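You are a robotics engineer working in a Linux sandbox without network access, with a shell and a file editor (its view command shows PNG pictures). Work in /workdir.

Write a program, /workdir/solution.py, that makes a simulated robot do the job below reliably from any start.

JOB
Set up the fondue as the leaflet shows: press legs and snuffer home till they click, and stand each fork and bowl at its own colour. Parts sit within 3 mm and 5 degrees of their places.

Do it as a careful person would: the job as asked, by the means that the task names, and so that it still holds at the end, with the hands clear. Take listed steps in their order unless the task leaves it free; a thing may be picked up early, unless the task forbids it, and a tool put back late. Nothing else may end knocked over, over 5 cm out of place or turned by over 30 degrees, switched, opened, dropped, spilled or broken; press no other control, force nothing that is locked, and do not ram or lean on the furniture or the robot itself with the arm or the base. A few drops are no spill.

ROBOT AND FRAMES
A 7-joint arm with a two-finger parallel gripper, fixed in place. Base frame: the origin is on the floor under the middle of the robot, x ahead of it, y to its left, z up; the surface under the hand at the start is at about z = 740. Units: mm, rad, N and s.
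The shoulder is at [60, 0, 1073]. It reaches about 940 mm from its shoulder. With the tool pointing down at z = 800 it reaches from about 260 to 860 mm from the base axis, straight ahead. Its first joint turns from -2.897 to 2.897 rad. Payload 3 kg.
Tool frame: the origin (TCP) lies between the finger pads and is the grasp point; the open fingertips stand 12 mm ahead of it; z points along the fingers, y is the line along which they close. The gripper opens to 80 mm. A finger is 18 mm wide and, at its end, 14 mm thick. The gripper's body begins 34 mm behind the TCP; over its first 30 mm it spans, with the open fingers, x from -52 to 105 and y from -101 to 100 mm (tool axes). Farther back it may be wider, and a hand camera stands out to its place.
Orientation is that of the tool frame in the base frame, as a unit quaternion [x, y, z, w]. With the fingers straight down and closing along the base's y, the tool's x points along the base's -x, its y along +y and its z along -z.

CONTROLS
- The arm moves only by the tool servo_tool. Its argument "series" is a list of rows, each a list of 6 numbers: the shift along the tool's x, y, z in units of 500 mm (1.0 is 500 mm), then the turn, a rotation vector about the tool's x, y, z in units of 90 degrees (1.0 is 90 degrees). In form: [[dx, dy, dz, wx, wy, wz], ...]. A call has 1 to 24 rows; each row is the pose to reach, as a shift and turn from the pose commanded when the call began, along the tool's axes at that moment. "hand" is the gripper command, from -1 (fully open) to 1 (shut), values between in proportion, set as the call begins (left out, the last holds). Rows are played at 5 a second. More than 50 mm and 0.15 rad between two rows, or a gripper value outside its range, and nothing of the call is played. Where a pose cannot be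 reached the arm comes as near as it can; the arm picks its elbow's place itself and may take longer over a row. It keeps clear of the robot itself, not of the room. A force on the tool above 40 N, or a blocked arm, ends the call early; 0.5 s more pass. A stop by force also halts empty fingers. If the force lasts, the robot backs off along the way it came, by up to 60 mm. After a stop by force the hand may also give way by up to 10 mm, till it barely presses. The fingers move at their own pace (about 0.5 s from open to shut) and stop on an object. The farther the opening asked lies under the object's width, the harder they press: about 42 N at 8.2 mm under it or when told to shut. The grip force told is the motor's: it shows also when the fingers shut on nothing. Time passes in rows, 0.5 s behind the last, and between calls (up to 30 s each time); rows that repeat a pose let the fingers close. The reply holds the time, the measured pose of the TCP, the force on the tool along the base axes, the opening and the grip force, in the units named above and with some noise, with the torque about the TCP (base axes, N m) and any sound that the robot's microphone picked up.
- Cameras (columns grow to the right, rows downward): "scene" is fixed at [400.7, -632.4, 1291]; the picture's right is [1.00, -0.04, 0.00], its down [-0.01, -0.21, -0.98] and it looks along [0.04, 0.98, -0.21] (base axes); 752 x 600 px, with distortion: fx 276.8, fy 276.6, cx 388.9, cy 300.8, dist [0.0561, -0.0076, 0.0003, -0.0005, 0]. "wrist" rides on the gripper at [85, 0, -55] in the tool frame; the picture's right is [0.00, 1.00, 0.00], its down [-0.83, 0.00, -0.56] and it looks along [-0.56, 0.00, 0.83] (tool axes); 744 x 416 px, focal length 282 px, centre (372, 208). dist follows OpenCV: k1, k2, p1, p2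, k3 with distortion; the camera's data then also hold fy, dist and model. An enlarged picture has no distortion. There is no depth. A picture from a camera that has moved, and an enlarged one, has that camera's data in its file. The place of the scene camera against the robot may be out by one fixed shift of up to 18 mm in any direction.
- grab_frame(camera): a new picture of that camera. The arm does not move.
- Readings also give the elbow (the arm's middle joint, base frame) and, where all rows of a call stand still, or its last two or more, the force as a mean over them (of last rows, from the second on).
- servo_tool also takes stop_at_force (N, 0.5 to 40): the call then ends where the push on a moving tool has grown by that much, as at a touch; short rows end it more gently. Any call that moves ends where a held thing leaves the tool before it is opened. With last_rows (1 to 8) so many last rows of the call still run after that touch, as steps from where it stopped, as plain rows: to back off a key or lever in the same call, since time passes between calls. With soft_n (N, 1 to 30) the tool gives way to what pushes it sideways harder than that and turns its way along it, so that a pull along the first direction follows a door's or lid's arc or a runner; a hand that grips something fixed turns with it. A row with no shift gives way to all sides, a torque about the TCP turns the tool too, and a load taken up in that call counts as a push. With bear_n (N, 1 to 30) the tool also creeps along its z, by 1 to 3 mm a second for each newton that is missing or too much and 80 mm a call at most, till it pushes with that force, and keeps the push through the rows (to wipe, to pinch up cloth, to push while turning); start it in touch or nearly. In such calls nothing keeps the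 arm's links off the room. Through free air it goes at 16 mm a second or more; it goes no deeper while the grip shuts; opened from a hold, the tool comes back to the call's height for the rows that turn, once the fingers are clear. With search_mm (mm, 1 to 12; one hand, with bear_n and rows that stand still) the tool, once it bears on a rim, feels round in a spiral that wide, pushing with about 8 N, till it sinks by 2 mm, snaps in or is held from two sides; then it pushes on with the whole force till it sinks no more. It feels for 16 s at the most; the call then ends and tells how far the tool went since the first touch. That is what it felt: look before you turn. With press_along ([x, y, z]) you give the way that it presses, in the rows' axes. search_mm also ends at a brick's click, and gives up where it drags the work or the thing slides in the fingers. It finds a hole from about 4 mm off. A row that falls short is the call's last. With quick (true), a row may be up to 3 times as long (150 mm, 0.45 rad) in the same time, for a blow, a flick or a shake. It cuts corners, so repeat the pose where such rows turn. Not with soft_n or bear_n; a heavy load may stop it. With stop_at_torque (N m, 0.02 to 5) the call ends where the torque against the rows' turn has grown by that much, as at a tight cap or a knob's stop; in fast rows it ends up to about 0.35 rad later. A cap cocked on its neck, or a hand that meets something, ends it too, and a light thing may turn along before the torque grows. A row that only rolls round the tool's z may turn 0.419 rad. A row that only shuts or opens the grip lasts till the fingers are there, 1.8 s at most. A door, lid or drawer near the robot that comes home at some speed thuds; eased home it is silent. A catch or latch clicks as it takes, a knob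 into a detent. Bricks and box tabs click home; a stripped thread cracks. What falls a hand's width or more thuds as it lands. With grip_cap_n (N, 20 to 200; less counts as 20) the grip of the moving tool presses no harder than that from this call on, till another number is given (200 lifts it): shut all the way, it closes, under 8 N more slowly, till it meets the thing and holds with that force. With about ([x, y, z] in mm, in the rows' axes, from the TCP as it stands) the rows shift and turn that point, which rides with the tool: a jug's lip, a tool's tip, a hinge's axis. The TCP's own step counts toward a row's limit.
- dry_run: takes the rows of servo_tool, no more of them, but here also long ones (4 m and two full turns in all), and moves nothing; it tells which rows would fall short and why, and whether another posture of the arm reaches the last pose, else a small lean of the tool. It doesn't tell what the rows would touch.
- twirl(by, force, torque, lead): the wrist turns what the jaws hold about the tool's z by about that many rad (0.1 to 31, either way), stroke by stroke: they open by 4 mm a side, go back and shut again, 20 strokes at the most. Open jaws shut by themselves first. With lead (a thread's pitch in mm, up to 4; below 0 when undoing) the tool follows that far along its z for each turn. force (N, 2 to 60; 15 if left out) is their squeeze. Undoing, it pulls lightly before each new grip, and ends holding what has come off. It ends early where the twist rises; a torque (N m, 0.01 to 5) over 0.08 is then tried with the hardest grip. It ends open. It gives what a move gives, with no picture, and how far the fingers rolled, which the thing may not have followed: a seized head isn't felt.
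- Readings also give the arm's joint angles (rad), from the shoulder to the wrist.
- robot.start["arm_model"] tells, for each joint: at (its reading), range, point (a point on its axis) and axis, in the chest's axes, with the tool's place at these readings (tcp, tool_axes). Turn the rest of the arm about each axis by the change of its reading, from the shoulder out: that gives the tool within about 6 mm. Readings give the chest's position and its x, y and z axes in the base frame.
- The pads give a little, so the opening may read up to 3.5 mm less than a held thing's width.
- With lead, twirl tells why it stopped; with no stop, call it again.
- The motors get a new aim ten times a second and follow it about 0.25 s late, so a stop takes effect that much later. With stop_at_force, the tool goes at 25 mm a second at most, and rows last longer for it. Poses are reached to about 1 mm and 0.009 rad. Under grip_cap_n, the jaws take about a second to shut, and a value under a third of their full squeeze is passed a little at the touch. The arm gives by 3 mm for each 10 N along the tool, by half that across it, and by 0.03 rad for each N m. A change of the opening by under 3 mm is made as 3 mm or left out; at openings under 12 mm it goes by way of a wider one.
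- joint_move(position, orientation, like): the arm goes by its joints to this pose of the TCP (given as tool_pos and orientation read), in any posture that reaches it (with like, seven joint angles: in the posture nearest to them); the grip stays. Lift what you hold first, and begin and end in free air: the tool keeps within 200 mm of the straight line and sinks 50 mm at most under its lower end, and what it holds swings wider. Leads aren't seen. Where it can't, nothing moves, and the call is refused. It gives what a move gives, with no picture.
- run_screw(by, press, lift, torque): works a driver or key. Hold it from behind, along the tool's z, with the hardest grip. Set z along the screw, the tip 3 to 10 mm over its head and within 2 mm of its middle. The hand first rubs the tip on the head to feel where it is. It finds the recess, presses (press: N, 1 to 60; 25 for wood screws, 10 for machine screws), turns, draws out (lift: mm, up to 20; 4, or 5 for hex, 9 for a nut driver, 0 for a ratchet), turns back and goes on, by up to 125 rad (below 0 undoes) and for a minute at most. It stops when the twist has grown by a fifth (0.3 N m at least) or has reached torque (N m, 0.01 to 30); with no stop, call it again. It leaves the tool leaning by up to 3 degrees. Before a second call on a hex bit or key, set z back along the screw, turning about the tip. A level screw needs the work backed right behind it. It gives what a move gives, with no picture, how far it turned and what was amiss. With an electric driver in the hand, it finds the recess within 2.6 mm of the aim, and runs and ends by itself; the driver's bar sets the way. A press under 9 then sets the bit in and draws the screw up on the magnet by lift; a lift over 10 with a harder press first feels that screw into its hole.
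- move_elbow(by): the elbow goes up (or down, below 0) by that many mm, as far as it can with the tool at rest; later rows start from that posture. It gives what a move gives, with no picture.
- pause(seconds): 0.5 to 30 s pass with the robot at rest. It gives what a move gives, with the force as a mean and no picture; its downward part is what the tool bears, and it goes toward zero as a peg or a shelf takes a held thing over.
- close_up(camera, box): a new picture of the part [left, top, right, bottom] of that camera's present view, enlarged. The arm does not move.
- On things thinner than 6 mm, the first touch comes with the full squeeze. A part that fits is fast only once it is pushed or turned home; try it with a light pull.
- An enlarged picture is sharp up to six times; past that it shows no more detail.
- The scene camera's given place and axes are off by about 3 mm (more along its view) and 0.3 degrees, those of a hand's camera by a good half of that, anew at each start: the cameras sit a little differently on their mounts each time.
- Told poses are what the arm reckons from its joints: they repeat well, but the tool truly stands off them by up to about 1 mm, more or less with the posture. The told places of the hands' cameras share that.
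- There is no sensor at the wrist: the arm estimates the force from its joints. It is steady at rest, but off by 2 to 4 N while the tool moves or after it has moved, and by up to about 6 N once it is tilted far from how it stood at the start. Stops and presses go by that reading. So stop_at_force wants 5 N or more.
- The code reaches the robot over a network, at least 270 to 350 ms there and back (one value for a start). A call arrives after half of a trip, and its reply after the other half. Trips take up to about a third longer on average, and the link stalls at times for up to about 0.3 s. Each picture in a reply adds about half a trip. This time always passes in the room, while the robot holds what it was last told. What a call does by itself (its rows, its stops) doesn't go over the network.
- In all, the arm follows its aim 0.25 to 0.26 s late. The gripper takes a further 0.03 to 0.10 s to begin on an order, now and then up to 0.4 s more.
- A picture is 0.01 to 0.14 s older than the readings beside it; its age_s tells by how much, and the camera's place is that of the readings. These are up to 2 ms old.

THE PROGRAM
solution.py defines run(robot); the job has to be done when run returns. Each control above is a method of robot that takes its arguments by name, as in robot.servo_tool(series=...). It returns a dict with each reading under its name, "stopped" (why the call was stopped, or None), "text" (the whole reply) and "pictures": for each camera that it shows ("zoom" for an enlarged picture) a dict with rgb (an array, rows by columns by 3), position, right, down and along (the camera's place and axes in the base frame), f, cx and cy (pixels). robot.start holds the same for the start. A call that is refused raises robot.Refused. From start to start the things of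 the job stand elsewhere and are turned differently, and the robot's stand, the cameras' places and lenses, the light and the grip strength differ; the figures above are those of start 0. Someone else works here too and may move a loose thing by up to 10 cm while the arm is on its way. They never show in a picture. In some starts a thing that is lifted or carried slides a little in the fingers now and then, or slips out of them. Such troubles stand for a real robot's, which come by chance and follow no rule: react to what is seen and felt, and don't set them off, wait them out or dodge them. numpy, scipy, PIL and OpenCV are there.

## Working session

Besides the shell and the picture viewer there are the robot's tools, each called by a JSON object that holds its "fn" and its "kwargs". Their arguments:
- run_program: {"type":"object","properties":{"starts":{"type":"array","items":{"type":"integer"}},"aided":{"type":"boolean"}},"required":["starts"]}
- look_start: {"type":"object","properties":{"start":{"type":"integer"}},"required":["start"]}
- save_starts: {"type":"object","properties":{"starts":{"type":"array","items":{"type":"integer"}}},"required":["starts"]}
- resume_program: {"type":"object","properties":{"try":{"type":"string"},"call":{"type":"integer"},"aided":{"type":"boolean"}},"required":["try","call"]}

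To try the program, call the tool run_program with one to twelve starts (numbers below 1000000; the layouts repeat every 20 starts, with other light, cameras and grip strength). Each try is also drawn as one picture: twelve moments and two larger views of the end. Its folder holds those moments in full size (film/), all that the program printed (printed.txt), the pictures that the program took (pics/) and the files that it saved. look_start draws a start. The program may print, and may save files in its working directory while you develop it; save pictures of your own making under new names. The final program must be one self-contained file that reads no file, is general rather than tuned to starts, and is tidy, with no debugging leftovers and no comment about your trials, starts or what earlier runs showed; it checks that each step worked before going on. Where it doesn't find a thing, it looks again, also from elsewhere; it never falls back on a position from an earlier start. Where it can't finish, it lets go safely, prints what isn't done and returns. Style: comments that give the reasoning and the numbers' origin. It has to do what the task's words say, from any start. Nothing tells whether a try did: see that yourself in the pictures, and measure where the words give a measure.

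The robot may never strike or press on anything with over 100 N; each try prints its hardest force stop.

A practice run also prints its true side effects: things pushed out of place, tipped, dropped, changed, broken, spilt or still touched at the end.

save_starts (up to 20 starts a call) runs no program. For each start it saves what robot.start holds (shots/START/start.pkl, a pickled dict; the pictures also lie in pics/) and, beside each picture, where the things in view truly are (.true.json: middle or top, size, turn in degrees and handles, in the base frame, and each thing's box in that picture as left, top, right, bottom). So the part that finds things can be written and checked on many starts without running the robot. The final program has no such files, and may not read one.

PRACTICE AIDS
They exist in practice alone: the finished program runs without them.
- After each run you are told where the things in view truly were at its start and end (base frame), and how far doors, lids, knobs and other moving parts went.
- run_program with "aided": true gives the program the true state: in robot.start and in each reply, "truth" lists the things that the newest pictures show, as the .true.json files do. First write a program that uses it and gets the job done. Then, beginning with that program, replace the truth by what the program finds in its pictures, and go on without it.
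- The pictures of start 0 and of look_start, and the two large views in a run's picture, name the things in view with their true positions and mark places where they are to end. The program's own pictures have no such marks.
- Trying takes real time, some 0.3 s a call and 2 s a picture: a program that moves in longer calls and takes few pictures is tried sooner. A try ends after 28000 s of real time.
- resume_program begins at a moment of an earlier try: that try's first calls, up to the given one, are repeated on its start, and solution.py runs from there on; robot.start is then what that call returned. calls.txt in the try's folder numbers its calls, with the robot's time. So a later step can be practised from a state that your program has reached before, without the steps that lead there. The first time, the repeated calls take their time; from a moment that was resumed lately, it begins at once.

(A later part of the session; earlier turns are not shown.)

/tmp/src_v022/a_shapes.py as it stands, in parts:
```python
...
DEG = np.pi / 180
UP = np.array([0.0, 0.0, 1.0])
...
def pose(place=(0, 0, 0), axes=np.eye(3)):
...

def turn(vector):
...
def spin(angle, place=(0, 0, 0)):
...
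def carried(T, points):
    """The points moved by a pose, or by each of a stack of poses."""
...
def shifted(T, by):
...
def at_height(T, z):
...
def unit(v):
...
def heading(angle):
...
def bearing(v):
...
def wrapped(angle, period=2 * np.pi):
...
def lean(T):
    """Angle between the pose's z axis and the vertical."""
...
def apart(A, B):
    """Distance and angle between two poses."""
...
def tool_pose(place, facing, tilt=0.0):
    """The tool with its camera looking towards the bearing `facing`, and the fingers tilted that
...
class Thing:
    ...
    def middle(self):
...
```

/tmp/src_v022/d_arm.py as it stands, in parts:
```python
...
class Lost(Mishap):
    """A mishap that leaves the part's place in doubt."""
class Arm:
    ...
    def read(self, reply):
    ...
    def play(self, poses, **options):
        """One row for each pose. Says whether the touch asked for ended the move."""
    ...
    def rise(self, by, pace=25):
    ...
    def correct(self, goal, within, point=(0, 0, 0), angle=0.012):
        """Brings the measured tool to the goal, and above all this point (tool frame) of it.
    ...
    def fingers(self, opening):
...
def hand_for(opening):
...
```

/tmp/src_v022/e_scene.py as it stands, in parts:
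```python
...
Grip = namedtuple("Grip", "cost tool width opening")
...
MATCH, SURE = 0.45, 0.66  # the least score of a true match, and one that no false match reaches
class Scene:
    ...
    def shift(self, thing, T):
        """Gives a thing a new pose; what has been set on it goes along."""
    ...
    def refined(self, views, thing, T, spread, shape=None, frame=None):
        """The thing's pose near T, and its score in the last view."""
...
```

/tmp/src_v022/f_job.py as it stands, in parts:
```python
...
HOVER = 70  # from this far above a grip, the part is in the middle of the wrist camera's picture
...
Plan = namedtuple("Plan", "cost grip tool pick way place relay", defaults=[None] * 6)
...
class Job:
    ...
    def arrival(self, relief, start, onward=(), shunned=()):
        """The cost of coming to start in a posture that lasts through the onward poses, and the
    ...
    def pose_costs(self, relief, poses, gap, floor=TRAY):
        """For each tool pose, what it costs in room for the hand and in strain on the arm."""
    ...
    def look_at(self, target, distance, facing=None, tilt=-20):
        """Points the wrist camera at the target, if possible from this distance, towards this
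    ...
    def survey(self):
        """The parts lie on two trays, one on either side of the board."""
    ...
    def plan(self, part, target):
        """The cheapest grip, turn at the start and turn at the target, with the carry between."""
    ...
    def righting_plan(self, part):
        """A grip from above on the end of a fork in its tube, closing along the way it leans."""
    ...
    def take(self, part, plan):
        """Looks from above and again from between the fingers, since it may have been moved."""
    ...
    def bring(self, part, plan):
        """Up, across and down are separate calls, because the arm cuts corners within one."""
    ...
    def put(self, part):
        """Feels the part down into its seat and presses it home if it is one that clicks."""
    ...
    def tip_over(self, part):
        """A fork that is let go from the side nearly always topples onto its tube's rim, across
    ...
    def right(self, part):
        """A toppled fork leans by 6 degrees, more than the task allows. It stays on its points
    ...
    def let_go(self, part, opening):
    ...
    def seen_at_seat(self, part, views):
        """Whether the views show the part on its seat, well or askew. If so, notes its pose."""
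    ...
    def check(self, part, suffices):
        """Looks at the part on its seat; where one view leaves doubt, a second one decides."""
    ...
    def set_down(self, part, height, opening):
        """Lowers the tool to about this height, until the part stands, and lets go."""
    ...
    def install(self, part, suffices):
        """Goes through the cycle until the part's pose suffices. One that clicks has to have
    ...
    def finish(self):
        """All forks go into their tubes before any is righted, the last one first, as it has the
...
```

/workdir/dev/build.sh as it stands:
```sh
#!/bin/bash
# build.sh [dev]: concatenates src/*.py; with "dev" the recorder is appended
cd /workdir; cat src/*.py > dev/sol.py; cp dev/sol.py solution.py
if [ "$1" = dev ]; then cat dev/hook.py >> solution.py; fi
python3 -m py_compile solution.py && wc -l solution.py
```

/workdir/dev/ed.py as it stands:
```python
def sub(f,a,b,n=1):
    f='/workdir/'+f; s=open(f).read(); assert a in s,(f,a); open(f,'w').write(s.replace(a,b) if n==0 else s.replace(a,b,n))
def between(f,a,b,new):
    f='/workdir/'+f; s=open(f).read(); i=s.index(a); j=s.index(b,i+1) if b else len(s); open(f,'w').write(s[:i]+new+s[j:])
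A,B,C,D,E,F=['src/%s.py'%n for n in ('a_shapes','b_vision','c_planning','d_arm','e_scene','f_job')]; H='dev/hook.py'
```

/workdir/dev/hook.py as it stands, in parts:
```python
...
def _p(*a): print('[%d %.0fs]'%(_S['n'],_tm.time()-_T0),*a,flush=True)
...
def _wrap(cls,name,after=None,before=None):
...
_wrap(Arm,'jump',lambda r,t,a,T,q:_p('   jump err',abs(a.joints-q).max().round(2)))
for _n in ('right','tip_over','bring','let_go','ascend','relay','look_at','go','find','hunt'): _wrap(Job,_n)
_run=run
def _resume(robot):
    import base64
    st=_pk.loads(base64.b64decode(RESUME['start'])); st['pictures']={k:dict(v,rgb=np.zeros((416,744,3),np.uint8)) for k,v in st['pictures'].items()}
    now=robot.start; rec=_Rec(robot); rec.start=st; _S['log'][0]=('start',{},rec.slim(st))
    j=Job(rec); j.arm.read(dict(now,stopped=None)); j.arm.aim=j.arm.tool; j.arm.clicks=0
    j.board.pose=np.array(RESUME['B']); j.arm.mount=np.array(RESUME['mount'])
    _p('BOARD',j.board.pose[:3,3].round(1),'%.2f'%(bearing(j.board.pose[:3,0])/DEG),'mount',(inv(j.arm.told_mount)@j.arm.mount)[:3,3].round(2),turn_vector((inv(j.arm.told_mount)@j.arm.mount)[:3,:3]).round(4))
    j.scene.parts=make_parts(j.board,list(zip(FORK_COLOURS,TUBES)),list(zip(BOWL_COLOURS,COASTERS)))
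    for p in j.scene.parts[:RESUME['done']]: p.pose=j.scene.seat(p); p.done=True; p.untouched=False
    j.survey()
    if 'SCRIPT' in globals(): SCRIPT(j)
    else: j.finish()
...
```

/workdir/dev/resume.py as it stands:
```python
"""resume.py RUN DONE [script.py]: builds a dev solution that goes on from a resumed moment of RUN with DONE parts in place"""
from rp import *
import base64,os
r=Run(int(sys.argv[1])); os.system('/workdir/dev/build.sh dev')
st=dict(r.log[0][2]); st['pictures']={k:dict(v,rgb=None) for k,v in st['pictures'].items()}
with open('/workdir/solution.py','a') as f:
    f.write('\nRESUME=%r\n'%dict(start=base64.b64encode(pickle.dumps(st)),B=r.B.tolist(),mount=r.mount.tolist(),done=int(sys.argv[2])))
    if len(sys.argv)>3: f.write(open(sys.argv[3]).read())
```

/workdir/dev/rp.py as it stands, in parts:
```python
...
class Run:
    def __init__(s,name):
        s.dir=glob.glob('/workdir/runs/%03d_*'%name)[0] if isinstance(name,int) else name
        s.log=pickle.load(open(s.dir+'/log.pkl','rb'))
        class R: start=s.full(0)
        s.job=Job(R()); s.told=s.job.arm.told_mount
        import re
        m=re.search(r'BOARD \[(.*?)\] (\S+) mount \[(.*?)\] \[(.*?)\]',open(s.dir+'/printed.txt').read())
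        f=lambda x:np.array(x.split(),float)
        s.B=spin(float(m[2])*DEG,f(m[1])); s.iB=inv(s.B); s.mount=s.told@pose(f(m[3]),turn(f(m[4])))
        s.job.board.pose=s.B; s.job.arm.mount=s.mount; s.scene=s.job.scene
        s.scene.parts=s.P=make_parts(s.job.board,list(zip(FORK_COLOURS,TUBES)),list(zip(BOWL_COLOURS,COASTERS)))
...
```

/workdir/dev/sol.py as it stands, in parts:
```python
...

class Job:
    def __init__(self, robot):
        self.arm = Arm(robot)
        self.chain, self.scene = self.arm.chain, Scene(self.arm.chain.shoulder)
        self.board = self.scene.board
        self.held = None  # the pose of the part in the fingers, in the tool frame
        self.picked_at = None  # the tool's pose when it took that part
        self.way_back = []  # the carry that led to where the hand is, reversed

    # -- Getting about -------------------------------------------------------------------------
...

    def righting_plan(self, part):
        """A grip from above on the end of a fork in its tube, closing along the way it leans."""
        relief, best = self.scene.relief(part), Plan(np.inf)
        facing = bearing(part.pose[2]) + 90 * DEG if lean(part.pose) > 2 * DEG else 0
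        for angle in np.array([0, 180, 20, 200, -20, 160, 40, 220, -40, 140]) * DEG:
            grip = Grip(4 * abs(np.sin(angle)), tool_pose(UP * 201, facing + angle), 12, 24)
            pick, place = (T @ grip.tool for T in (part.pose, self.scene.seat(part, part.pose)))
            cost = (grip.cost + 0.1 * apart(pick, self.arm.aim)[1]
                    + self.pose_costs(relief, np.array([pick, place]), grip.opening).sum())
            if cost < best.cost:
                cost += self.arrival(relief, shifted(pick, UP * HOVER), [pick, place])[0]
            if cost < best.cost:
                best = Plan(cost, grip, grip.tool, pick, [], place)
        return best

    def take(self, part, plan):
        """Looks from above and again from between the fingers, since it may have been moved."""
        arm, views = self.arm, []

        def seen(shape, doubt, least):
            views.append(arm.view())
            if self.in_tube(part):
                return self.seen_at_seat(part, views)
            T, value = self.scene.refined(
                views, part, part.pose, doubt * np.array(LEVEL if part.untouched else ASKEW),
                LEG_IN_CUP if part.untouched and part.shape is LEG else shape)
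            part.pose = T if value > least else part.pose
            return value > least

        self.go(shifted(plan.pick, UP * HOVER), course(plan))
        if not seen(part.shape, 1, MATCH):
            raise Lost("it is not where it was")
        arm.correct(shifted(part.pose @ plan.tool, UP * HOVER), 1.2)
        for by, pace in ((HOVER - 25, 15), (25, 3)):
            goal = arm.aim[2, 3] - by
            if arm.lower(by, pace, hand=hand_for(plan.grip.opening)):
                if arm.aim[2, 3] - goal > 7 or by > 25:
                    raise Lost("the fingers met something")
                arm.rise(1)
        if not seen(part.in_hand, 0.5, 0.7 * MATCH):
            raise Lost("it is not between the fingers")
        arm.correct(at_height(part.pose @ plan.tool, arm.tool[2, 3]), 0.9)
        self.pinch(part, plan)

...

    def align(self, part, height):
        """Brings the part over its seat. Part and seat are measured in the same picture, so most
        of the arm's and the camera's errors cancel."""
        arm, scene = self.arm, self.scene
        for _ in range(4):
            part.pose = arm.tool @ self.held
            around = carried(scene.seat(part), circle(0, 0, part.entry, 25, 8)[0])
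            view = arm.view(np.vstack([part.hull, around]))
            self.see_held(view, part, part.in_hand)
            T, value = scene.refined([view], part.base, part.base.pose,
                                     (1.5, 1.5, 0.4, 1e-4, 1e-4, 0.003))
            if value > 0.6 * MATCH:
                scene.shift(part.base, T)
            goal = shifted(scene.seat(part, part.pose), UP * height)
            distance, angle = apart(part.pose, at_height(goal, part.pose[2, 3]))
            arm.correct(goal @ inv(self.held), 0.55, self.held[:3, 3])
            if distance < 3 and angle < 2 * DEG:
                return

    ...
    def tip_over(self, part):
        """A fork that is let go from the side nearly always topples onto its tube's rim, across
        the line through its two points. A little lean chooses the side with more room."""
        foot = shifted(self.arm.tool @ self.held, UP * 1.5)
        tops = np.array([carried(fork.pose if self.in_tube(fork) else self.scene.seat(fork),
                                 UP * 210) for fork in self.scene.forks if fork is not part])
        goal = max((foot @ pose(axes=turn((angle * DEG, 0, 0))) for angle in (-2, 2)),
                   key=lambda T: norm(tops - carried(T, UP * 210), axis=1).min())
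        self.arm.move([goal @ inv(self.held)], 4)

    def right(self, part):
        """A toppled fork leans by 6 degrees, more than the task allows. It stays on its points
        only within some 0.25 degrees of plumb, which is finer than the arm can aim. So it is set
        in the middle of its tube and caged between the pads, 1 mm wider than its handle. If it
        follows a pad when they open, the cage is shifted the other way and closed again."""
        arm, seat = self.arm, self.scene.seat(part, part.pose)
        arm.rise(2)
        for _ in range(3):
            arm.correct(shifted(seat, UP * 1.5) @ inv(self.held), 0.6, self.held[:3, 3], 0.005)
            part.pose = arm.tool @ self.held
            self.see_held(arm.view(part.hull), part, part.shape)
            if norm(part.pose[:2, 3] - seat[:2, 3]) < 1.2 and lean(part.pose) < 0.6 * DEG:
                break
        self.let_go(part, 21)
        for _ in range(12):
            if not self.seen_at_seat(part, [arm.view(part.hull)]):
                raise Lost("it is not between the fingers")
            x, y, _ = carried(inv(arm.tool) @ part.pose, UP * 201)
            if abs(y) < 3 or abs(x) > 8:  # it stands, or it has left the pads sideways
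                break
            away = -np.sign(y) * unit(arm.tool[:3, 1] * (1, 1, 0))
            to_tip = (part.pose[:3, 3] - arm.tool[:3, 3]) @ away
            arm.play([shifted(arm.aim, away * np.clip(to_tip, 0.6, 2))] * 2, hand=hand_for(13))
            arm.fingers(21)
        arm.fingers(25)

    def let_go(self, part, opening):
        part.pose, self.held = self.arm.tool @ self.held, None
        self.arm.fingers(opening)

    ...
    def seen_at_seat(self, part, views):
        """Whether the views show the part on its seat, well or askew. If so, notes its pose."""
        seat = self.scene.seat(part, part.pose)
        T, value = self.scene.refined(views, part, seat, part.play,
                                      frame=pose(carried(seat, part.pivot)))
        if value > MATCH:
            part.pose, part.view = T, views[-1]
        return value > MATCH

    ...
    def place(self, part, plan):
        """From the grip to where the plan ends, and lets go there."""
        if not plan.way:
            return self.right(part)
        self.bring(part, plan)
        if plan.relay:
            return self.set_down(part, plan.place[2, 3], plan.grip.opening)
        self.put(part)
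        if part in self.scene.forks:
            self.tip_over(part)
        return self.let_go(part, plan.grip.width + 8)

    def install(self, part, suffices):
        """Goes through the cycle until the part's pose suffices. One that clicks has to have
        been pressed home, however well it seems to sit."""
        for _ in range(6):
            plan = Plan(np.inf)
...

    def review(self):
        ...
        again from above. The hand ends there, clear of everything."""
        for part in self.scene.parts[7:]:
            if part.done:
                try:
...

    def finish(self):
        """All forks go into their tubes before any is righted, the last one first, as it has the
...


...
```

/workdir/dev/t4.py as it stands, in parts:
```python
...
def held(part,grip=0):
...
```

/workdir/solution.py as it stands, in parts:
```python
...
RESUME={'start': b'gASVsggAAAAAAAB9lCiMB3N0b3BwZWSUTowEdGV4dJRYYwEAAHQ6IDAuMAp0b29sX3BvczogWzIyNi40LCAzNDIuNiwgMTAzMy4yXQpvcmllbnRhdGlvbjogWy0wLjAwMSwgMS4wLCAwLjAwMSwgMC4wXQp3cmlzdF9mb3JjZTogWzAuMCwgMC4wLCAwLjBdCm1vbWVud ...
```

```bash
cd /workdir && dev/x <<'EOF'
from ed import *
between(F,'    def righting_plan(self, part):','    def take(self','''    def righting_plan(self, part):
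        """A grip from above on the end of a fork in its tube, best across the line through its
        points. Where a neighbour leaves no room for that, another grip serves to turn that line
        along the row of tubes, so that the fork can lean across the row."""
        relief, best = self.scene.relief(part), Plan(np.inf)
        if lean(part.pose) > 5.6 * DEG:  # it can lean so far only across that line
            part.pose = part.pose @ spin(wrapped(bearing(part.pose[2]) + 90 * DEG, np.pi))
        seat = self.scene.seat(part, part.pose)
        outwards = bearing(seat[:3, :3].T @ (seat[:3, 3] - self.board.middle))
        turned = seat @ spin(wrapped(outwards + 90 * DEG, np.pi))
        for angle in np.add.outer((0, 10, -10, 45, -45, 90), (0, 180)).ravel() * DEG:
            tool = tool_pose(UP * 201, angle)
            grip = Grip(abs(np.sin(angle)) * 6 if across_points(tool) else 6, tool, 12, 24)
            pick, place = part.pose @ tool, (seat if across_points(tool) else turned) @ tool
            cost = (grip.cost + 0.1 * apart(pick, self.arm.aim)[1]
                    + self.pose_costs(relief, np.array([pick, place]), grip.opening).sum())
            if cost < best.cost:
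                cost += self.arrival(relief, shifted(pick, UP * HOVER), [pick, place])[0]
            if cost < best.cost:
                best = Plan(cost, grip, tool, pick, [], place)
        return best

''')
sub(F,'''class Job:
''','''def across_points(tool):
    """Whether the fingers close within 12 degrees of a fork's y axis."""
    return abs(tool[0, 1]) < 0.2


class Job:
''')
sub(F,'''    def align(self, part, height):''','''    def see_base(self, view, base):
        """Measures a thing that carries others anew: even the board slides under a few newtons."""
        T, value = self.scene.refined([view], base, base.pose, (1.5, 1.5, 0.4, 1e-4, 1e-4, 0.004))
        if value > 0.7 * MATCH:
            self.scene.shift(base, T)

    def align(self, part, height):''')
sub(F,'''            T, value = scene.refined([view], part.base, part.base.pose,
                                     (1.5, 1.5, 0.4, 1e-4, 1e-4, 0.003))
            if value > 0.6 * MATCH:
                scene.shift(part.base, T)
''','''            self.see_base(view, part.base)
''')
between(F,'    def right(self, part):','    def let_go(','''    def centre_fork(self, part, plan):
        """Lifts a fork that is held by its end off the tube's floor, and holds it plumb in the
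        tube's middle. From its end, only its place across the gap can be seen well."""
        arm, like = self.arm, plan.place @ inv(plan.tool)
        arm.rise(2)
        for _ in range(3):
            goal = shifted(self.scene.seat(part, like), UP * 1.5) @ inv(self.held)
            arm.correct(goal, 0.6, self.held[:3, 3], 0.005)
            part.pose = arm.tool @ self.held
            view = arm.view(part.hull)
            self.see_base(view, self.board)
            part.pose = self.scene.refined([view], part, part.pose, (0.1, 0.4, 0.5, 0.01, 1e-3, 1e-3),
                                           frame=view.tool)[0]
            self.held = inv(view.tool) @ part.pose
            off = part.pose[:3, 3] - self.scene.seat(part)[:3, 3]
            if norm(off[:2]) < 1.2 and lean(part.pose) < 0.6 * DEG:
                break

    def followed_pad(self, part):
        """Opens the fingers in two steps. Gives the direction in which the fork leans after a pad,
        or None if it stays clear of both."""
        arm = self.arm
        for opening in (17, 22):
            arm.fingers(opening)
            if not self.seen_at_seat(part, [arm.view(part.hull)]):
                raise Lost("it is not between the fingers")
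            x, y, _ = carried(inv(arm.tool) @ part.pose, UP * 201)
            if abs(y) > (arm.gap - 12) / 2 - 0.8 and abs(x) < 8:
                return np.sign(y) * unit(arm.tool[:3, 1] * (1, 1, 0))
        return None

    def balance(self, part):
        """A toppled fork leans by 6 degrees, more than the task allows. It stays on its points
        only within some 0.25 degrees of plumb, which is finer than the arm can aim. So it is
        caged between the pads, 1 mm wider than its handle. If it follows a pad when they open,
        the cage is shifted the other way, to over its points, and closed again."""
        arm = self.arm
        self.let_go(part, 13)
        for _ in range(12):
            side = self.followed_pad(part)
            if side is None:
                break
            past_points = (arm.tool[:3, 3] - part.pose[:3, 3]) @ side
            arm.play([shifted(arm.aim, -side * np.clip(past_points, 0.6, 2))] * 2, hand=hand_for(13))

''')
between(F,'        if not plan.way:\n            return self.right(part)','    def install(','''        if plan.way:
            self.bring(part, plan)
            if plan.relay:
                return self.set_down(part, plan.place[2, 3], plan.grip.opening)
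            self.put(part)
        else:
            self.centre_fork(part, plan)
            if across_points(plan.tool):
                return self.balance(part)
        if part in self.scene.forks:
            self.tip_over(part)
        return self.let_go(part, plan.grip.width + 8)

''')
sub(F,'''        seat = self.scene.seat(part, part.pose)
        T, value = self.scene.refined(views, part, seat, part.play,''','''        if part.base is self.board:
            self.see_base(views[-1], self.board)
        seat = self.scene.seat(part, part.pose)
        T, value = self.scene.refined(views, part, seat, part.play,''')
sub(F,'''        foot = shifted(self.arm.tool @ self.held, UP * 1.5)
''','''        foot = at_height(self.arm.tool @ self.held, self.scene.seat(part)[2, 3] + 0.5)
''')
between(F,'        for part in self.scene.parts[7:]:\n            if part.done:','    def finish(','''        for part in self.scene.parts[:6:-1]:
            if part.done:
                try:
                    self.look_at(self.board.middle + UP * 60, 300, bearing(self.board.pose[:3, 1]))
                    part.done = self.check(part, self.is_home)
                except Lost:
                    part.last_pose, part.pose, part.done = part.pose, None, False

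''')
sub(H,"for _n in ('right','tip_over',","_wrap(Job,'followed_pad',lambda r,t,j,p:_p('  PAD',None if r is None else (r@j.arm.tool[:3,1]).round(),'gap',j.arm.gap))\n_wrap(Job,'centre_fork',lambda r,t,j,p,pl:_p('  centred',(p.pose[:3,3]-j.scene.seat(p)[:3,3]).round(1),'lean',(j.arm.tool[:3,:3].T@p.pose[:3,2]/DEG).round(2)[:2],'%.2f'%(lean(p.pose)/DEG),'tool lean %.2f'%(180-lean(j.arm.tool)/DEG),'offset %.0f'%(np.arcsin(pl.tool[0,1])/DEG)))\nfor _n in ('balance','tip_over',")
sub(H,"    j.survey()\n    if 'SCRIPT'","    if RESUME.get('survey',1): j.survey()\n    if 'SCRIPT'")
EOF
cat > dev/s23.py <<'EOF'
RESUME['survey']=0
def SCRIPT(j):
    B=j.board.pose=j.board.pose@pose((1.6,-0.8,0))
    for p in j.scene.parts[:8]: p.pose=j.scene.seat(p); p.done=True; p.untouched=False
    j.scene.parts=j.scene.parts[:14]
    for f,yaw,ld in zip(j.scene.forks,(53,67,82,75,68,37),(-37,-20,-2,-12,-12,141)):
        f.untouched=False
        f.pose=pose(j.scene.seat(f)[:3,3],B[:3,:3]@turn(np.cross(UP,heading(ld*DEG))*5*DEG)@turn(UP*yaw*DEG))
    j.finish()
EOF
cd dev && python3 resume.py 12 8 s23.py
```

```text
1906 solution.py
```

```bash
cd /workdir && dev/x <<'EOF'
from ed import *
sub(F,'''        self.let_go(part, 13)
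        for _ in range(12):
            side = self.followed_pad(part)
            if side is None:
                break
            past_points = (arm.tool[:3, 3] - part.pose[:3, 3]) @ side
            arm.play([shifted(arm.aim, -side * np.clip(past_points, 0.6, 2))] * 2, hand=hand_for(13))
''','''        self.let_go(part, 13)
        side = self.followed_pad(part)
        for _ in range(12):
            if side is not None:
                past_points = (arm.tool[:3, 3] - part.pose[:3, 3]) @ side
                arm.play([shifted(arm.aim, -side * np.clip(past_points, 0.6, 2))] * 2,
                         hand=hand_for(13))
                side = self.followed_pad(part)
''')
EOF
cd dev && python3 resume.py 12 8 s23.py
```

```text
1907 solution.py
```

{"fn": "resume_program", "kwargs": {"try": "022_start3", "call": 382}}

```text
start 3: the program ran to its end; ended at 2386 s after 1143 calls; force stops 0; side effects: none; picture: runs/023_start3/film.png
truly, at the start (base frame, mm): fondue board middle [467.0, 325.0, 777.0], turned -45.0 degrees; fondue burner middle [651.0, -49.0, 761.0], turned -45.0 degrees; pot ring middle [575.0, 76.0, 756.0], turned -45.0 degrees; fondue pot middle [699.0, 190.0, 781.0], turned -45.0 degrees; fondue fork middle [144.0, 606.0, 764.0], turned -43.0 degrees; fondue fork middle [166.0, 585.0, 764.0], turned -43.0 degrees; fondue fork middle [189.0, 563.0, 764.0], turned -43.0 degrees; fondue fork middle [211.0, 542.0, 764.0], turned -43.0 degrees; fondue fork middle [234.0, 521.0, 764.0], turned -43.0 degrees; fondue fork middle [256.0, 499.0, 764.0], turned -43.0 degrees; sauce bowl middle [232.0, 385.0, 762.0], turned -43.0 degrees; sauce bowl middle [301.0, 458.0, 762.0], turned -43.0 degrees; sauce bowl middle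 [370.0, 530.0, 762.0], turned -43.0 degrees; burner snuffer middle [714.0, 14.0, 757.0], turned -45.0 degrees; stove leg middle [759.0, 90.0, 786.0], turned -45.0 degrees; stove leg middle [790.0, 59.0, 786.0], turned -45.0 degrees
truly, at the end (base frame, mm): fondue board middle [469.0, 323.0, 777.0], turned -46.0 degrees; fondue burner middle [469.0, 324.0, 777.0], turned -40.0 degrees; pot ring middle [469.0, 323.0, 842.0], turned -46.0 degrees; fondue pot middle [470.0, 324.0, 878.0], turned -45.0 degrees; fondue fork middle [451.0, 440.0, 865.0], turned 19.0 degrees; fondue fork middle [494.0, 438.0, 865.0], turned 31.0 degrees; fondue fork middle [536.0, 420.0, 865.0], turned -25.0 degrees; fondue fork middle [568.0, 388.0, 865.0], turned 39.0 degrees; fondue fork middle [586.0, 346.0, 865.0], turned 20.0 degrees; fondue fork middle [584.0, 301.0, 865.0], turned 5.0 degrees; sauce bowl middle [232.0, 385.0, 762.0], turned -43.0 degrees; sauce bowl middle [301.0, 457.0, 762.0], turned -43.0 degrees; sauce bowl middle [370.0, 530.0, 762.0], turned -43.0 degrees; burner snuffer middle [469.0, 324.0, 800.0], turned -47.0 degrees; stove leg middle [531.0, 323.0, 803.0], turned -48.0 degrees; stove leg middle [407.0, 324.0, 803.0], turned -45.0 degrees
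v1126 (-0.3 0.1 -0.3 lean 0.0 yaw 0) score 0.83 moved [-0.2  0.2 -0.3]
[1126 2153s]    see red fork v1126 (-95.7 67.9 19.6 lean 0.2 yaw 39) score 0.75 moved [ 0.8 -0.5 -0.4]
[1126 2153s]   at seat True off [ 0.8 -0.1 -0.4] lean 0.1 tip [ 0.8 -0.5 -0.4] top in tool [-76.2  94.2  72.8] tcp-tip -94.1
[1126 2153s]   SITS red fork True off [ 0.8 -0.1 -0.4]
[1129 2156s]    see board v1129 (-0.1 -0.0 -0.0 lean 0.0 yaw -0) score 0.88 moved [-0.1  0.1 -0. ]
[1129 2156s]    see blue fork v1129 (-64.6 98.9 19.7 lean 0.1 yaw 61) score 0.78 moved [-0.3  0.2 -0.3]
[1129 2156s]   at seat True off [-0.3  0.1 -0.3] lean 0.1 tip [-0.3  0.2 -0.3] top in tool [-104.7   62.1   62.3] tcp-tip -62.7
[1129 2156s]   SITS blue fork True off [-0.3  0.1 -0.3]
[1132 2158s]    see board v1132 (0.1 0.0 -0.1 lean 0.0 yaw 0) score 0.87 moved [ 0.1 -0.  -0.1]
[1132 2159s]    see green fork v1132 (-22.2 116.5 19.7 lean 0.1 yaw 9) score 0.77 moved [ 0.7  0.2 -0.3]
[1132 2159s]   at seat True off [ 0.6  0.2 -0.3] lean 0.1 tip [ 0.7  0.2 -0.3] top in tool [-120.8   19.2   55.8] tcp-tip -19.7
[1132 2159s]   SITS green fork True off [ 0.6  0.2 -0.3]
[1135 2161s]    see board v1135 (0.1 -0.0 -0.1 lean 0.0 yaw 0) score 0.86 moved [ 0.  -0.  -0.1]
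[1135 2161s]    see yellow fork v1135 (22.6 116.9 20.1 lean 0.1 yaw 85) score 0.80 moved [0.9 0.7 0.1]
[1135 2161s]   at seat True off [0.6 0.6 0.1] lean 0.2 tip [0.9 0.7 0.1] top in tool [-120.2  -25.3   55.4] tcp-tip 24.9
[1135 2161s]   SITS yellow fork True off [0.6 0.6 0.1]
[1138 2164s]    see board v1138 (0.1 -0.0 0.0 lean 0.0 yaw 0) score 0.88 moved [ 0.1 -0.1  0. ]
[1138 2164s]    see purple fork v1138 (65.5 99.7 19.9 lean 0.1 yaw 66) score 0.84 moved [ 1.4 -0.4 -0.1]
[1138 2164s]   at seat True off [ 1.4 -0.3 -0.1] lean 0.0 tip [ 1.4 -0.4 -0.1] top in tool [-104.3  -68.    61.3] tcp-tip 67.6
[1138 2164s]   SITS purple fork True off [ 1.4 -0.3 -0.1]
[1140 2166s]    see board v1140 (-0.0 -0.1 0.2 lean 0.0 yaw -0) score 0.89 moved [-0.1 -0.   0.2]
[1140 2166s]    see white fork v1140 (98.5 69.2 20.3 lean 1.2 yaw 54) score 0.79 moved [ 2.3 -0.3  0.3]
[1140 2166s]   at seat True off [ 0.2 -0.3  0.3] lean 1.2 tip [ 2.3 -0.3  0.3] top in tool [-72.  -97.9  72.3] tcp-tip 100.2
[1140 2166s]   SITS white fork True off [ 0.2 -0.3  0.3]
[1143 2169s]    see pot v1143 (0.9 1.5 99.9 lean 0.2 yaw 1) score 0.90 moved [ 1.7  0.4 -0.1]
[1143 2169s]   at seat True off [ 1.6  0.3 -0.1] lean 0.2
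[1143 2169s]   SITS pot True off [ 1.6  0.3 -0.1]
[1143 2169s] END cpu 145
```

```bash
cd /workdir; cat > dev/rs.py <<'EOF'
"""rs.py RUN: one line per righting attempt"""
import sys,re,glob
for f in sys.argv[1:]:
  txt=open(glob.glob('/workdir/runs/%03d_*'%int(f))[0]+'/printed.txt').read().split('\n'); out='';on=False;last=None
  for l in txt:
    if 'PLANR' in l:
        m=re.search(r'\[(\d+) (\d+)s\] PLANR (\w+) fork \(.*?lean (\S+) yaw (\S+)\).*cost (\S+)',l); out+='\n[%s %ss] %s lean %s yaw %s cost %s:'%m.groups(); on=True
    elif not on: continue
    elif 'centred' in l: m=re.search(r'centred (\[.*?\]) lean \[.*?\] (\S+) tool lean (\S+) offset (\S+)',l); out+=' c%s l%s tl%s o%s |'%tuple(re.sub(r'\s+',' ',g) for g in m.groups())
    elif 'at seat' in l and 'top in' in l: last=re.search(r'top in tool \[\s*(\S+)\s+(\S+)\s.*tcp-tip (\S+)',l).groups()
    elif 'PAD' in l: out+=' (%s,%s;%s)%s'%(*last,'S' if 'None' in l else '')
    elif 'SITS' in l: out+=' => '+l.split('fork')[-1].strip(); on=False
    elif 'MISHAP' in l: out+=' !!'+l[-50:]
  print(out)
EOF
python3 dev/rs.py 23
```

```text
[0 396s] red lean 5.0 yaw 37 cost 0.17: c[0.5 0.2 1.2] l0.48 tl0.46 o-0 | (-2.,-2.2;-2.0) (11.8,0.7;-0.5)S => False off [ 5.3 -0.9 -0.2]
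[31 442s] red lean 3.0 yaw 39 cost 0.09: c[0.1 0.4 1.2] l0.43 tl0.36 o-0 | (-16.,-6.6;-2.0)S => False off [-5.4  4.8  0.1]
[57 478s] red lean 4.9 yaw 39 cost 0.09: c[ 0. -0.3 1.6] l0.29 tl0.16 o-0 | (2.2,2.7;0.8) (-0.9,0.5;0.0)S => True off [ 0.2 -0.4 -0.7]
[80 514s] blue lean 5.0 yaw 68 cost 0.65: c[ 0.2 -0. 2.1] l0.04 tl0.00 o-0 | (-15.4,-4.5;-1.5)S => False off [-7.4 -0.3  0.2]
[109 550s] blue lean 4.9 yaw 68 cost 0.85: c[ 0.7 -0.4 1.6] l0.50 tl0.11 o-0 | (-16.2,2.6;0.4)S => False off [ 5.4  4.3 -0.2]
[134 582s] blue lean 4.7 yaw 69 cost 0.10: c[-0.2 -0.1 1.2] l0.19 tl0.16 o-0 | (-14.6,0.6;0.1)S => False off [-6.2 -3.1 -0.3]
[165 625s] blue lean 4.7 yaw 69 cost 0.75: c[0.4 0.2 0.6] l0.00 tl0.26 o-0 | (-16.5,2.5;1.4)S => False off [ 5.5  4.6 -0.3]
[191 658s] blue lean 4.8 yaw 69 cost 0.10: c[-0.5 0. 1.8] l0.19 tl0.16 o-0 | (-16.4,5.5;-0.1)S => False off [-5.4 -5.1 -0.2]
[221 696s] blue lean 5.0 yaw 69 cost 0.75: c[ 0.4 -0.1 1.4] l0.32 tl0.23 o-0 | (-14.4,-0.6;0.5)S => False off [6.3 2.6 0.1]
[248 736s] green lean 5.0 yaw 75 cost 6.68: c[-1. -0.1 2.1] l0.56 tl0.47 o-45 | => False off [-2.8 -4.3 -0.1]
[273 789s] green lean 2.7 yaw 11 cost 0.04: c[ 0.4 -0.1 1.8] l0.18 tl0.11 o-0 | (-15.4,-4.3;0.9)S => False off [-4.3  5.5  0.1]
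[299 829s] green lean 4.7 yaw 11 cost 0.66: c[0.2 0.6 1.5] l0.16 tl0.26 o-0 | (14.8,2.6;0.2)S => False off [ 5.4 -4.8  0.2]
[324 867s] green lean 5.1 yaw 11 cost 0.14: c[0. 0.2 0.9] l0.03 tl0.23 o-0 | (-0.1,0.2;0.2)S => True off [-0.   0.   0.1]
[344 899s] yellow lean 5.0 yaw 82 cost 1.32: c[-0.6 0.9 1.7] l0.39 tl0.34 o-0 | (0.3,3.1;0.7) (6.,3.1;0.6) (6.1,0.9;-0.9)S => False off [ 2.2  2.6 -0.2]
[378 958s] yellow lean 2.1 yaw 84 cost 2.09: c[-0.4 0.4 1.1] l0.21 tl0.16 o-0 | (-15.7,-0.7;-0.3)S => False off [5.8 4.1 0.1]
[402 996s] yellow lean 4.7 yaw 86 cost 1.35: c[0.2 0.4 0.2] l0.36 tl0.16 o-0 | (-2.2,0.8;-0.5)S => True off [0.4 0.5 0.1]
[426 1042s] purple lean 4.9 yaw 68 cost 1.23: c[-0.3 -0.2 0.6] l0.49 tl0.36 o-0 | (15.4,-1.4;0.9)S => False off [6.3 2.5 0. ]
[458 1092s] purple lean 4.8 yaw 67 cost 1.34: c[ 0.3 -0.8 1.7] l0.22 tl0.36 o-0 | (14.8,0.9;1.1)S => False off [-6.7 -2.1 -0.1]
[485 1137s] purple lean 4.9 yaw 67 cost 1.35: !!148s] MISHAP in take it is not between the fingers => False off [-6.6 -2.4  0.1]
[504 1163s] purple lean 4.9 yaw 66 cost 1.31: c[ 0.2 -0.1 1.5] l0.32 tl0.23 o-0 | (14.1,-0.4;0.5)S => False off [6.5 2.2 0. ]
[533 1209s] purple lean 4.8 yaw 67 cost 1.34: c[0.2 0.5 2.1] l0.27 tl0.41 o-0 | (12.5,1.3;-0.1)S => False off [-6.  -1.7  0.3]
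[558 1248s] purple lean 4.0 yaw 66 cost 1.35: !!260s] MISHAP in take it is not between the fingers
[569 1264s] white lean 4.9 yaw 54 cost 0.63: c[-0.2 0.3 2.1] l0.49 tl0.36 o-0 | (5.5,0.1;0.0)S => False off [-4.  -0.6  0.2]
[596 1308s] white lean 2.3 yaw 54 cost 1.35: c[-0.3 -0.4 1. ] l0.44 tl0.36 o-0 | (1.,-0.1;0.5)S => True off [-0.  -0.4  0.3]
[640 1371s] blue lean 4.6 yaw 68 cost 3.14: c[-0.4 -0.5 1.4] l0.06 tl0.36 o-10 | (-14.7,0.5;0.1)S => False off [-6.7 -1.5  0.1]
[665 1406s] blue lean 4.8 yaw 68 cost 0.69: c[-0.4 0.1 1.2] l0.43 tl0.26 o-0 | (12.9,-0.1;0.5)S => False off [ 6.3  2.9 -0. ]
[695 1455s] blue lean 4.8 yaw 68 cost 3.54: c[-0.5 0.4 1.1] l0.29 tl0.70 o10 | (-15.4,-0.5;-0.7)S => False off [ 6.9  1.3 -0.1]
[721 1497s] blue lean 4.9 yaw 66 cost 3.18: c[-0. -0. 1.6] l0.11 tl0.26 o10 | (-14.9,0.8;0.3)S => False off [ 6.9  1.8 -0.4]
[751 1541s] blue lean 4.7 yaw 65 cost 3.18: c[0. 0.2 1.5] l0.07 tl0.11 o10 | (-17.,-2.7;0.5)S => False off [ 7.3  0.2 -0.4]
[781 1586s] blue lean 5.0 yaw 63 cost 3.19: c[-0.3 0.5 2. ] l0.52 tl0.41 o10 | (-17.3,-3.3;-1.8)S => False off [ 7.6 -0.6 -0.2]
[807 1631s] purple lean 4.2 yaw 68 cost 1.32: !!642s] MISHAP in take it is not between the fingers => False off [-6.5 -1.5  0.4]
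[827 1657s] purple lean 4.6 yaw 69 cost 1.32: c[-0.2 -0.2 2. ] l0.32 tl0.16 o-0 | (-14.3,3.8;-0.1)S => False off [-5.7 -4.4 -0.2]
[858 1707s] purple lean 4.9 yaw 68 cost 5.74: !![862 1712s] MISHAP in take it is not where it was => False off [-5.6 -4.5  0.1]
[874 1728s] purple lean 4.9 yaw 68 cost 5.72: c[ 0.1 -0.6 1.3] l0.29 tl0.16 o-0 | (15.4,0.7;-0.2)S => False off [ 6.6  2.  -0.2]
[902 1775s] purple lean 4.8 yaw 68 cost 1.37: c[ 0.4 -0.5 1.8] l0.11 tl0.46 o-0 | (-0.8,-2.8;0.5) (0.6,2.;1.4) (-0.5,2.;0.0) (-0.6,-2.8;-1.0) (-0.5,1.9;0.2) (13.7,-0.7;-0.2)S => False off [-6.1 -3.6  0.1]
[942 1865s] purple lean 4.8 yaw 68 cost 2.75: !!877s] MISHAP in take it is not between the fingers => True off [ 0.9  0.3 -0.8]
[977 1910s] blue lean 5.3 yaw 62 cost 3.13: c[-0.6 -0.2 1.9] l0.28 tl0.26 o-10 | (-0.4,0.;0.5)S => True off [-0.7 -0.3 -0.4]
[998 1948s] purple lean 4.8 yaw 69 cost 3.66: c[ 0.1 -1. 0.6] l0.23 tl0.26 o-10 | (14.4,-0.4;-0.6)S => False off [6.9 1.3 0. ]
[1028 2000s] purple lean 4.8 yaw 69 cost 0.77: c[ 0.4 -0.4 1.3] l0.15 tl0.41 o-0 | (-15.3,-2.1;-0.1)S => False off [6.8 1.5 0.1]
[1055 2048s] purple lean 4.7 yaw 67 cost 0.74: c[-0.1 0.1 2. ] l0.24 tl0.16 o-0 | (-17.4,1.;-0.5)S => False off [-6.4 -2.6 -0.3]
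[1083 2092s] purple lean 4.8 yaw 65 cost 2.74: !![1087 2097s] MISHAP in take it is not where it was => False off [-6.5 -2.7 -0.1]
[1099 2111s] purple lean 4.9 yaw 65 cost 2.71: c[ 0.5 -0.4 0.4] l0.19 tl0.11 o-0 | (-0.4,0.7;-0.4)S => True off [ 1.1 -0.4  0.2]
```

```bash
cd /workdir && ls dev/*.py | tr '\n' ' '; cat dev/s21.py 2>/dev/null | head -70; grep -vE 'see |cand' runs/021_start3/printed.txt | tail -75 | cut -c1-170
```

```text
dev/base.py dev/ed.py dev/ex1.py dev/ex2.py dev/ex3.py dev/ex4.py dev/ex5.py dev/ex6.py dev/ex7.py dev/geo.py dev/hook.py dev/k1.py dev/k2.py dev/k3.py dev/kin.py dev/m1.py dev/m2.py dev/m3.py dev/m4.py dev/mont.py dev/p1.py dev/p2.py dev/p3.py dev/p4.py dev/p5.py dev/p6.py dev/p7.py dev/p8.py dev/p9.py dev/resume.py dev/rp.py dev/rs.py dev/s23.py dev/s_cage.py dev/s_fork.py dev/s_jump.py dev/sol.py dev/t1.py dev/t2.py dev/t3.py dev/t4.py dev/t5.py dev/t6.py dev/t7.py dev/v1.py dev/v2.py dev/vis.py [80 737s]   put off [-0.   0.5 -1.2]
[83 743s]    held yellow fork v83 shift [ 2.2 -0.  -1.5] turn [-0.5 -0.6  0.1] score 0.73 (20.8 115.8 22.7 lean 3.9 yaw 81)
[83 743s] LEANED tip [-1.2  1.2  2.7] lean 3.9 [([2.9, -4.4], 4, 43.0)]
[85 746s]   at seat True off [ 6.1 -6.9 -0.5] across/along [-1.05  5.57]
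[85 746s] RESTS tip [-2.   0.6  0.1] lean 6.0 True [([5.9, -6.4], 6, 43.0)]
[87 749s] TOP white fork [np.float64(0.46526422387682914), np.float64(0.6798725809262615)]
[93 756s]   at seat True off [ 1.3 -8.3  0. ] across/along [6.17 0.3 ]
[93 756s] ABOVE tip [-0.5  2.9  0.6] lean 6.2 True [([0.8, -7.8], 6, 11.0)]
[100 770s] CAGE white fork pinch gap 11.5 m -0.20 top in tool [ 3.8  4.4 -4.6] top 4.07 tip -2.35 0.85 [([0.8, -0.8], 2, 9.0)]
[104 780s] CAGE white fork 0.0 gap 12.6 m -0.20 top in tool [ 1.   4.4 -4.1] top 4.09 tip -2.39 0.83 [([-0.2, -0.8], 2, 9.0)]
[108 789s] CAGE white fork 0.5 gap 12.6 m 0.97 top in tool [ 1.8  4.2 -4.2] top 5.08 tip -2.29 0.84 [([-0.2, -1.8], 2, 9.0)]
[112 798s] CAGE white fork 1.0 gap 12.6 m 0.97 top in tool [ 1.7  4.2 -4.2] top 5.08 tip -2.32 0.85 [([-0.2, -1.8], 2, 9.0)]
[116 808s] CAGE white fork 1.5 gap 12.6 m 0.97 top in tool [ 1.6  4.2 -4.1] top 5.09 tip -2.26 0.83 [([-0.2, -1.8], 2, 9.0)]
[120 817s] CAGE white fork 2.0 gap 12.6 m 1.92 top in tool [ 0.9  4.3 -4.2] top 6.09 tip -2.49 0.86 [([0.8, -1.8], 2, 9.0)]
[124 827s] CAGE white fork 1.5 gap 12.6 m 1.92 top in tool [ 1.   4.3 -4.3] top 6.09 tip -2.49 0.85 [([0.8, -1.8], 2, 9.0)]
[128 838s] CAGE white fork 1.0 gap 12.6 m 0.76 top in tool [ 1.9  4.3 -4.5] top 4.96 tip -2.47 0.84 [([-0.2, -1.8], 2, 9.0)]
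[132 849s] CAGE white fork 0.5 gap 12.6 m 0.76 top in tool [ 2.1  4.3 -4.6] top 4.95 tip -2.48 0.84 [([-0.2, -1.8], 2, 9.0)]
[136 861s] CAGE white fork 0.0 gap 12.6 m -0.18 top in tool [ 1.1  4.2 -4.2] top 3.87 tip -2.61 0.84 [([-0.2, -0.8], 2, 9.0)]
[140 873s] CAGE white fork -0.5 gap 12.6 m -0.18 top in tool [ 1.2  4.2 -4.2] top 3.87 tip -2.57 0.83 [([-0.2, -0.8], 2, 9.0)]
[144 884s] CAGE white fork -1.0 gap 12.6 m -1.30 top in tool [ 1.4  4.3 -4.6] top 2.92 tip -2.72 0.84 [([-0.2, -0.8], 1, 8.0)]
[148 894s] CAGE white fork -1.5 gap 12.6 m -1.30 top in tool [ 1.2  4.3 -4.5] top 2.94 tip -2.73 0.83 [([-0.2, -0.8], 1, 9.0)]
[152 904s] CAGE white fork -2.0 gap 12.6 m -2.01 top in tool [ 0.8  0.2 -4.5] top -1.90 tip -2.39 0.81 [([-0.2, 2.2], 0, 8.0)]
[156 912s] CAGE white fork -1.5 gap 12.6 m -1.37 top in tool [ 1.  -3.4 -4.6] top -4.68 tip -2.24 0.80 [([-0.2, 3.2], 1, 8.0)]
[160 921s] CAGE white fork -1.0 gap 12.6 m -1.37 top in tool [ 0.9  4.4 -4.6] top 3.03 tip -2.22 0.83 [([-0.2, -0.8], 1, 9.0)]
[164 932s] CAGE white fork -0.5 gap 12.6 m -0.13 top in tool [ 1.7  4.4 -4.3] top 4.16 tip -2.03 0.86 [([-0.2, -0.8], 2, 9.0)]
[168 941s] CAGE white fork 0.0 gap 12.6 m -0.13 top in tool [ 1.5  4.4 -4.2] top 4.16 tip -2.07 0.85 [([-0.2, -0.8], 2, 9.0)]
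[171 949s]   at seat True off [ 1.2 -8.1 -0.5] across/along [6.21 0.29]
[171 949s] AFTER [([0.8, -8.8], 6, 9.0)]
[171 949s] TOP purple fork [np.float64(0.13290406564429205), np.float64(0.8095737304326459)]
[176 955s]   at seat True off [ 5.3 -6.2 -0.1] across/along [6.06 0.32]
[176 955s] ABOVE tip [-1.6  2.6  0.5] lean 6.1 True [([5.4, -5.9], 6, 30.0)]
[184 977s] CAGE purple fork pinch gap 11.5 m -0.28 top in tool [-12.8   1.1  -3.7] top 0.61 tip -1.26 0.65 [([-5.6, -2.9], 4, 34.0)]
[188 982s] CAGE purple fork 0.0 gap 13.7 m 0.38 top in tool [-12.6   0.2  -3.4] top 0.54 tip -1.37 0.69 [([-5.6, -2.9], 4, 34.0)]
[192 986s] CAGE purple fork 0.5 gap 13.7 m 0.38 top in tool [-12.8   0.2  -3.3] top 0.54 tip -1.34 0.67 [([-5.6, -2.9], 4, 34.0)]
[196 991s] CAGE purple fork 1.0 gap 13.7 m 0.89 top in tool [-13.4  -0.3  -3.6] top 0.59 tip -1.24 0.64 [([-5.6, -2.9], 4, 34.0)]
[200 996s] CAGE purple fork 1.5 gap 13.7 m 1.25 top in tool [-13.6  -0.   -3.8] top 1.16 tip -0.95 0.62 [([-5.6, -3.9], 5, 34.0)]
[204 1000s] CAGE purple fork 2.0 gap 13.7 m 2.80 top in tool [-14.1  -1.5  -3.6] top 1.28 tip -0.89 0.68 [([-5.6, -3.9], 5, 34.0)]
[208 1004s] CAGE purple fork 1.5 gap 13.7 m 1.50 top in tool [-14.4  -0.3  -3.8] top 1.17 tip -0.94 0.62 [([-5.6, -3.9], 5, 34.0)]
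[212 1008s] CAGE purple fork 1.0 gap 13.7 m 0.75 top in tool [-14.7   0.3  -3.6] top 0.97 tip -1.03 0.67 [([-5.6, -3.9], 5, 34.0)]
[216 1013s] CAGE purple fork 0.5 gap 13.7 m 0.47 top in tool [-14.1   0.7  -4. ] top 1.08 tip -1.04 0.67 [([-5.6, -3.9], 5, 34.0)]
[220 1018s] CAGE purple fork 0.0 gap 13.7 m 0.50 top in tool [-14.    0.6  -4.1] top 1.05 tip -1.14 0.66 [([-5.6, -3.9], 5, 34.0)]
[224 1023s] CAGE purple fork -0.5 gap 13.7 m -1.06 top in tool [-13.9   2.3  -3.8] top 1.13 tip -0.88 0.63 [([-5.6, -3.9], 5, 34.0)]
[228 1027s] CAGE purple fork -1.0 gap 13.7 m -1.06 top in tool [-13.7   2.3  -4. ] top 1.13 tip -0.87 0.61 [([-5.6, -3.9], 5, 34.0)]
[232 1031s] CAGE purple fork -1.5 gap 13.7 m -1.06 top in tool [-13.5   2.2  -4. ] top 1.11 tip -0.87 0.64 [([-5.6, -3.9], 5, 34.0)]
[236 1035s] CAGE purple fork -2.0 gap 13.7 m -1.83 top in tool [-14.1   3.2  -4.2] top 1.19 tip -0.75 0.64 [([-5.6, -3.9], 5, 34.0)]
[240 1040s] CAGE purple fork -1.5 gap 13.7 m -1.97 top in tool [-13.6   3.2  -4.4] top 1.17 tip -0.79 0.66 [([-5.6, -3.9], 5, 34.0)]
[244 1045s] CAGE purple fork -1.0 gap 13.7 m -0.61 top in tool [-13.7   1.9  -4.2] top 1.21 tip -0.88 0.64 [([-5.6, -3.9], 5, 34.0)]
[248 1050s] CAGE purple fork -0.5 gap 13.7 m -0.55 top in tool [-13.4   1.9  -4.4] top 1.21 tip -0.86 0.64 [([-5.6, -3.9], 5, 34.0)]
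[252 1054s] CAGE purple fork 0.0 gap 13.7 m 0.14 top in tool [-13.5   1.3  -4.4] top 1.39 tip -0.73 0.63 [([-5.6, -3.9], 5, 34.0)]
[255 1058s]   at seat True off [-5.1 -3.6  0.1] across/along [0.62 0.17]
[255 1058s] AFTER [([-5.6, -3.9], 5, 34.0)]
[255 1058s] TOP yellow fork [np.float64(0.06968935898983529), np.float64(0.8727884370871027)]
[261 1064s]   at seat True off [ 7.4 -3.4  0.1] across/along [5.87 0.31]
[261 1064s] ABOVE tip [-1.9  2.4  0.7] lean 6.0 True [([6.9, -3.4], 6, 44.0)]
[270 1086s] CAGE yellow fork pinch gap 11.5 m 0.11 top in tool [-12.1   0.6  -3.7] top 0.74 tip 1.00 0.72 [([-4.1, -5.4], 4, 48.0)]
[274 1091s] CAGE yellow fork 0.0 gap 12.6 m 0.11 top in tool [-13.8  -2.   -3.6] top -1.87 tip 0.60 0.73 [([-6.1, -4.4], 5, 47.0)]
[278 1095s] CAGE yellow fork 0.5 gap 12.6 m 0.11 top in tool [-13.8  -2.   -3.6] top -1.87 tip 0.60 0.73 [([-6.1, -4.4], 5, 47.0)]
[282 1099s] CAGE yellow fork 1.0 gap 12.6 m 1.37 top in tool [-14.5  -1.2  -3.3] top 0.13 tip 0.08 0.74 [([-5.1, -5.4], 5, 47.0)]
[286 1103s] CAGE yellow fork 1.5 gap 12.6 m 1.37 top in tool [-13.9  -1.2  -3.7] top 0.13 tip 0.07 0.74 [([-5.1, -5.4], 5, 47.0)]
[290 1108s] CAGE yellow fork 2.0 gap 12.6 m 2.02 top in tool [-15.   -1.7  -3.1] top 0.26 tip 0.10 0.74 [([-5.1, -5.4], 5, 47.0)]
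[294 1112s] CAGE yellow fork 1.5 gap 12.6 m 2.02 top in tool [-14.8  -1.7  -3.3] top 0.26 tip 0.08 0.74 [([-5.1, -5.4], 5, 47.0)]
[298 1116s] CAGE yellow fork 1.0 gap 12.6 m 0.33 top in tool [-14.3   0.   -3.7] top 0.32 tip 0.32 0.74 [([-5.1, -5.4], 5, 47.0)]
[302 1120s] CAGE yellow fork 0.5 gap 12.6 m 0.33 top in tool [-14.8   0.   -3.3] top 0.31 tip 0.33 0.75 [([-5.1, -5.4], 5, 47.0)]
[306 1124s] CAGE yellow fork 0.0 gap 12.6 m 0.33 top in tool [-13.9   0.   -3.9] top 0.33 tip 0.31 0.72 [([-5.1, -5.4], 5, 47.0)]
[310 1129s] CAGE yellow fork -0.5 gap 12.6 m -0.33 top in tool [-14.3   0.5  -3.1] top 0.22 tip 0.13 0.74 [([-5.1, -5.4], 5, 47.0)]
[314 1134s] CAGE yellow fork -1.0 gap 12.6 m -0.79 top in tool [-14.5   1.   -3.8] top 0.15 tip 0.03 0.71 [([-5.1, -5.4], 5, 47.0)]
[318 1138s] CAGE yellow fork -1.5 gap 12.6 m -1.60 top in tool [-13.9   1.5  -3.6] top -0.12 tip -0.17 0.71 [([-5.1, -5.4], 5, 47.0)]
[322 1142s] CAGE yellow fork -2.0 gap 12.6 m -1.88 top in tool [-13.6   1.8  -3.8] top -0.13 tip -0.19 0.73 [([-5.1, -5.4], 5, 47.0)]
[326 1146s] CAGE yellow fork -1.5 gap 12.6 m -1.88 top in tool [-13.7   1.8  -3.7] top -0.14 tip -0.05 0.72 [([-5.1, -5.4], 5, 47.0)]
[330 1151s] CAGE yellow fork -1.0 gap 12.6 m -0.87 top in tool [-15.2   1.1  -3.5] top 0.21 tip 0.10 0.73 [([-5.1, -5.4], 5, 47.0)]
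[334 1155s] CAGE yellow fork -0.5 gap 12.6 m -0.87 top in tool [-14.8   1.1  -3.7] top 0.20 tip 0.12 0.71 [([-5.1, -5.4], 5, 47.0)]
[338 1159s] CAGE yellow fork 0.0 gap 12.6 m 0.68 top in tool [-15.3  -0.3  -3.3] top 0.31 tip 0.29 0.72 [([-5.1, -5.4], 5, 47.0)]
[341 1162s]   at seat True off [-4.5 -5.1  0.1] across/along [0.01 0.21]
[341 1162s] AFTER [([-5.1, -5.4], 5, 47.0)]
[341 1162s] END cpu 45
```

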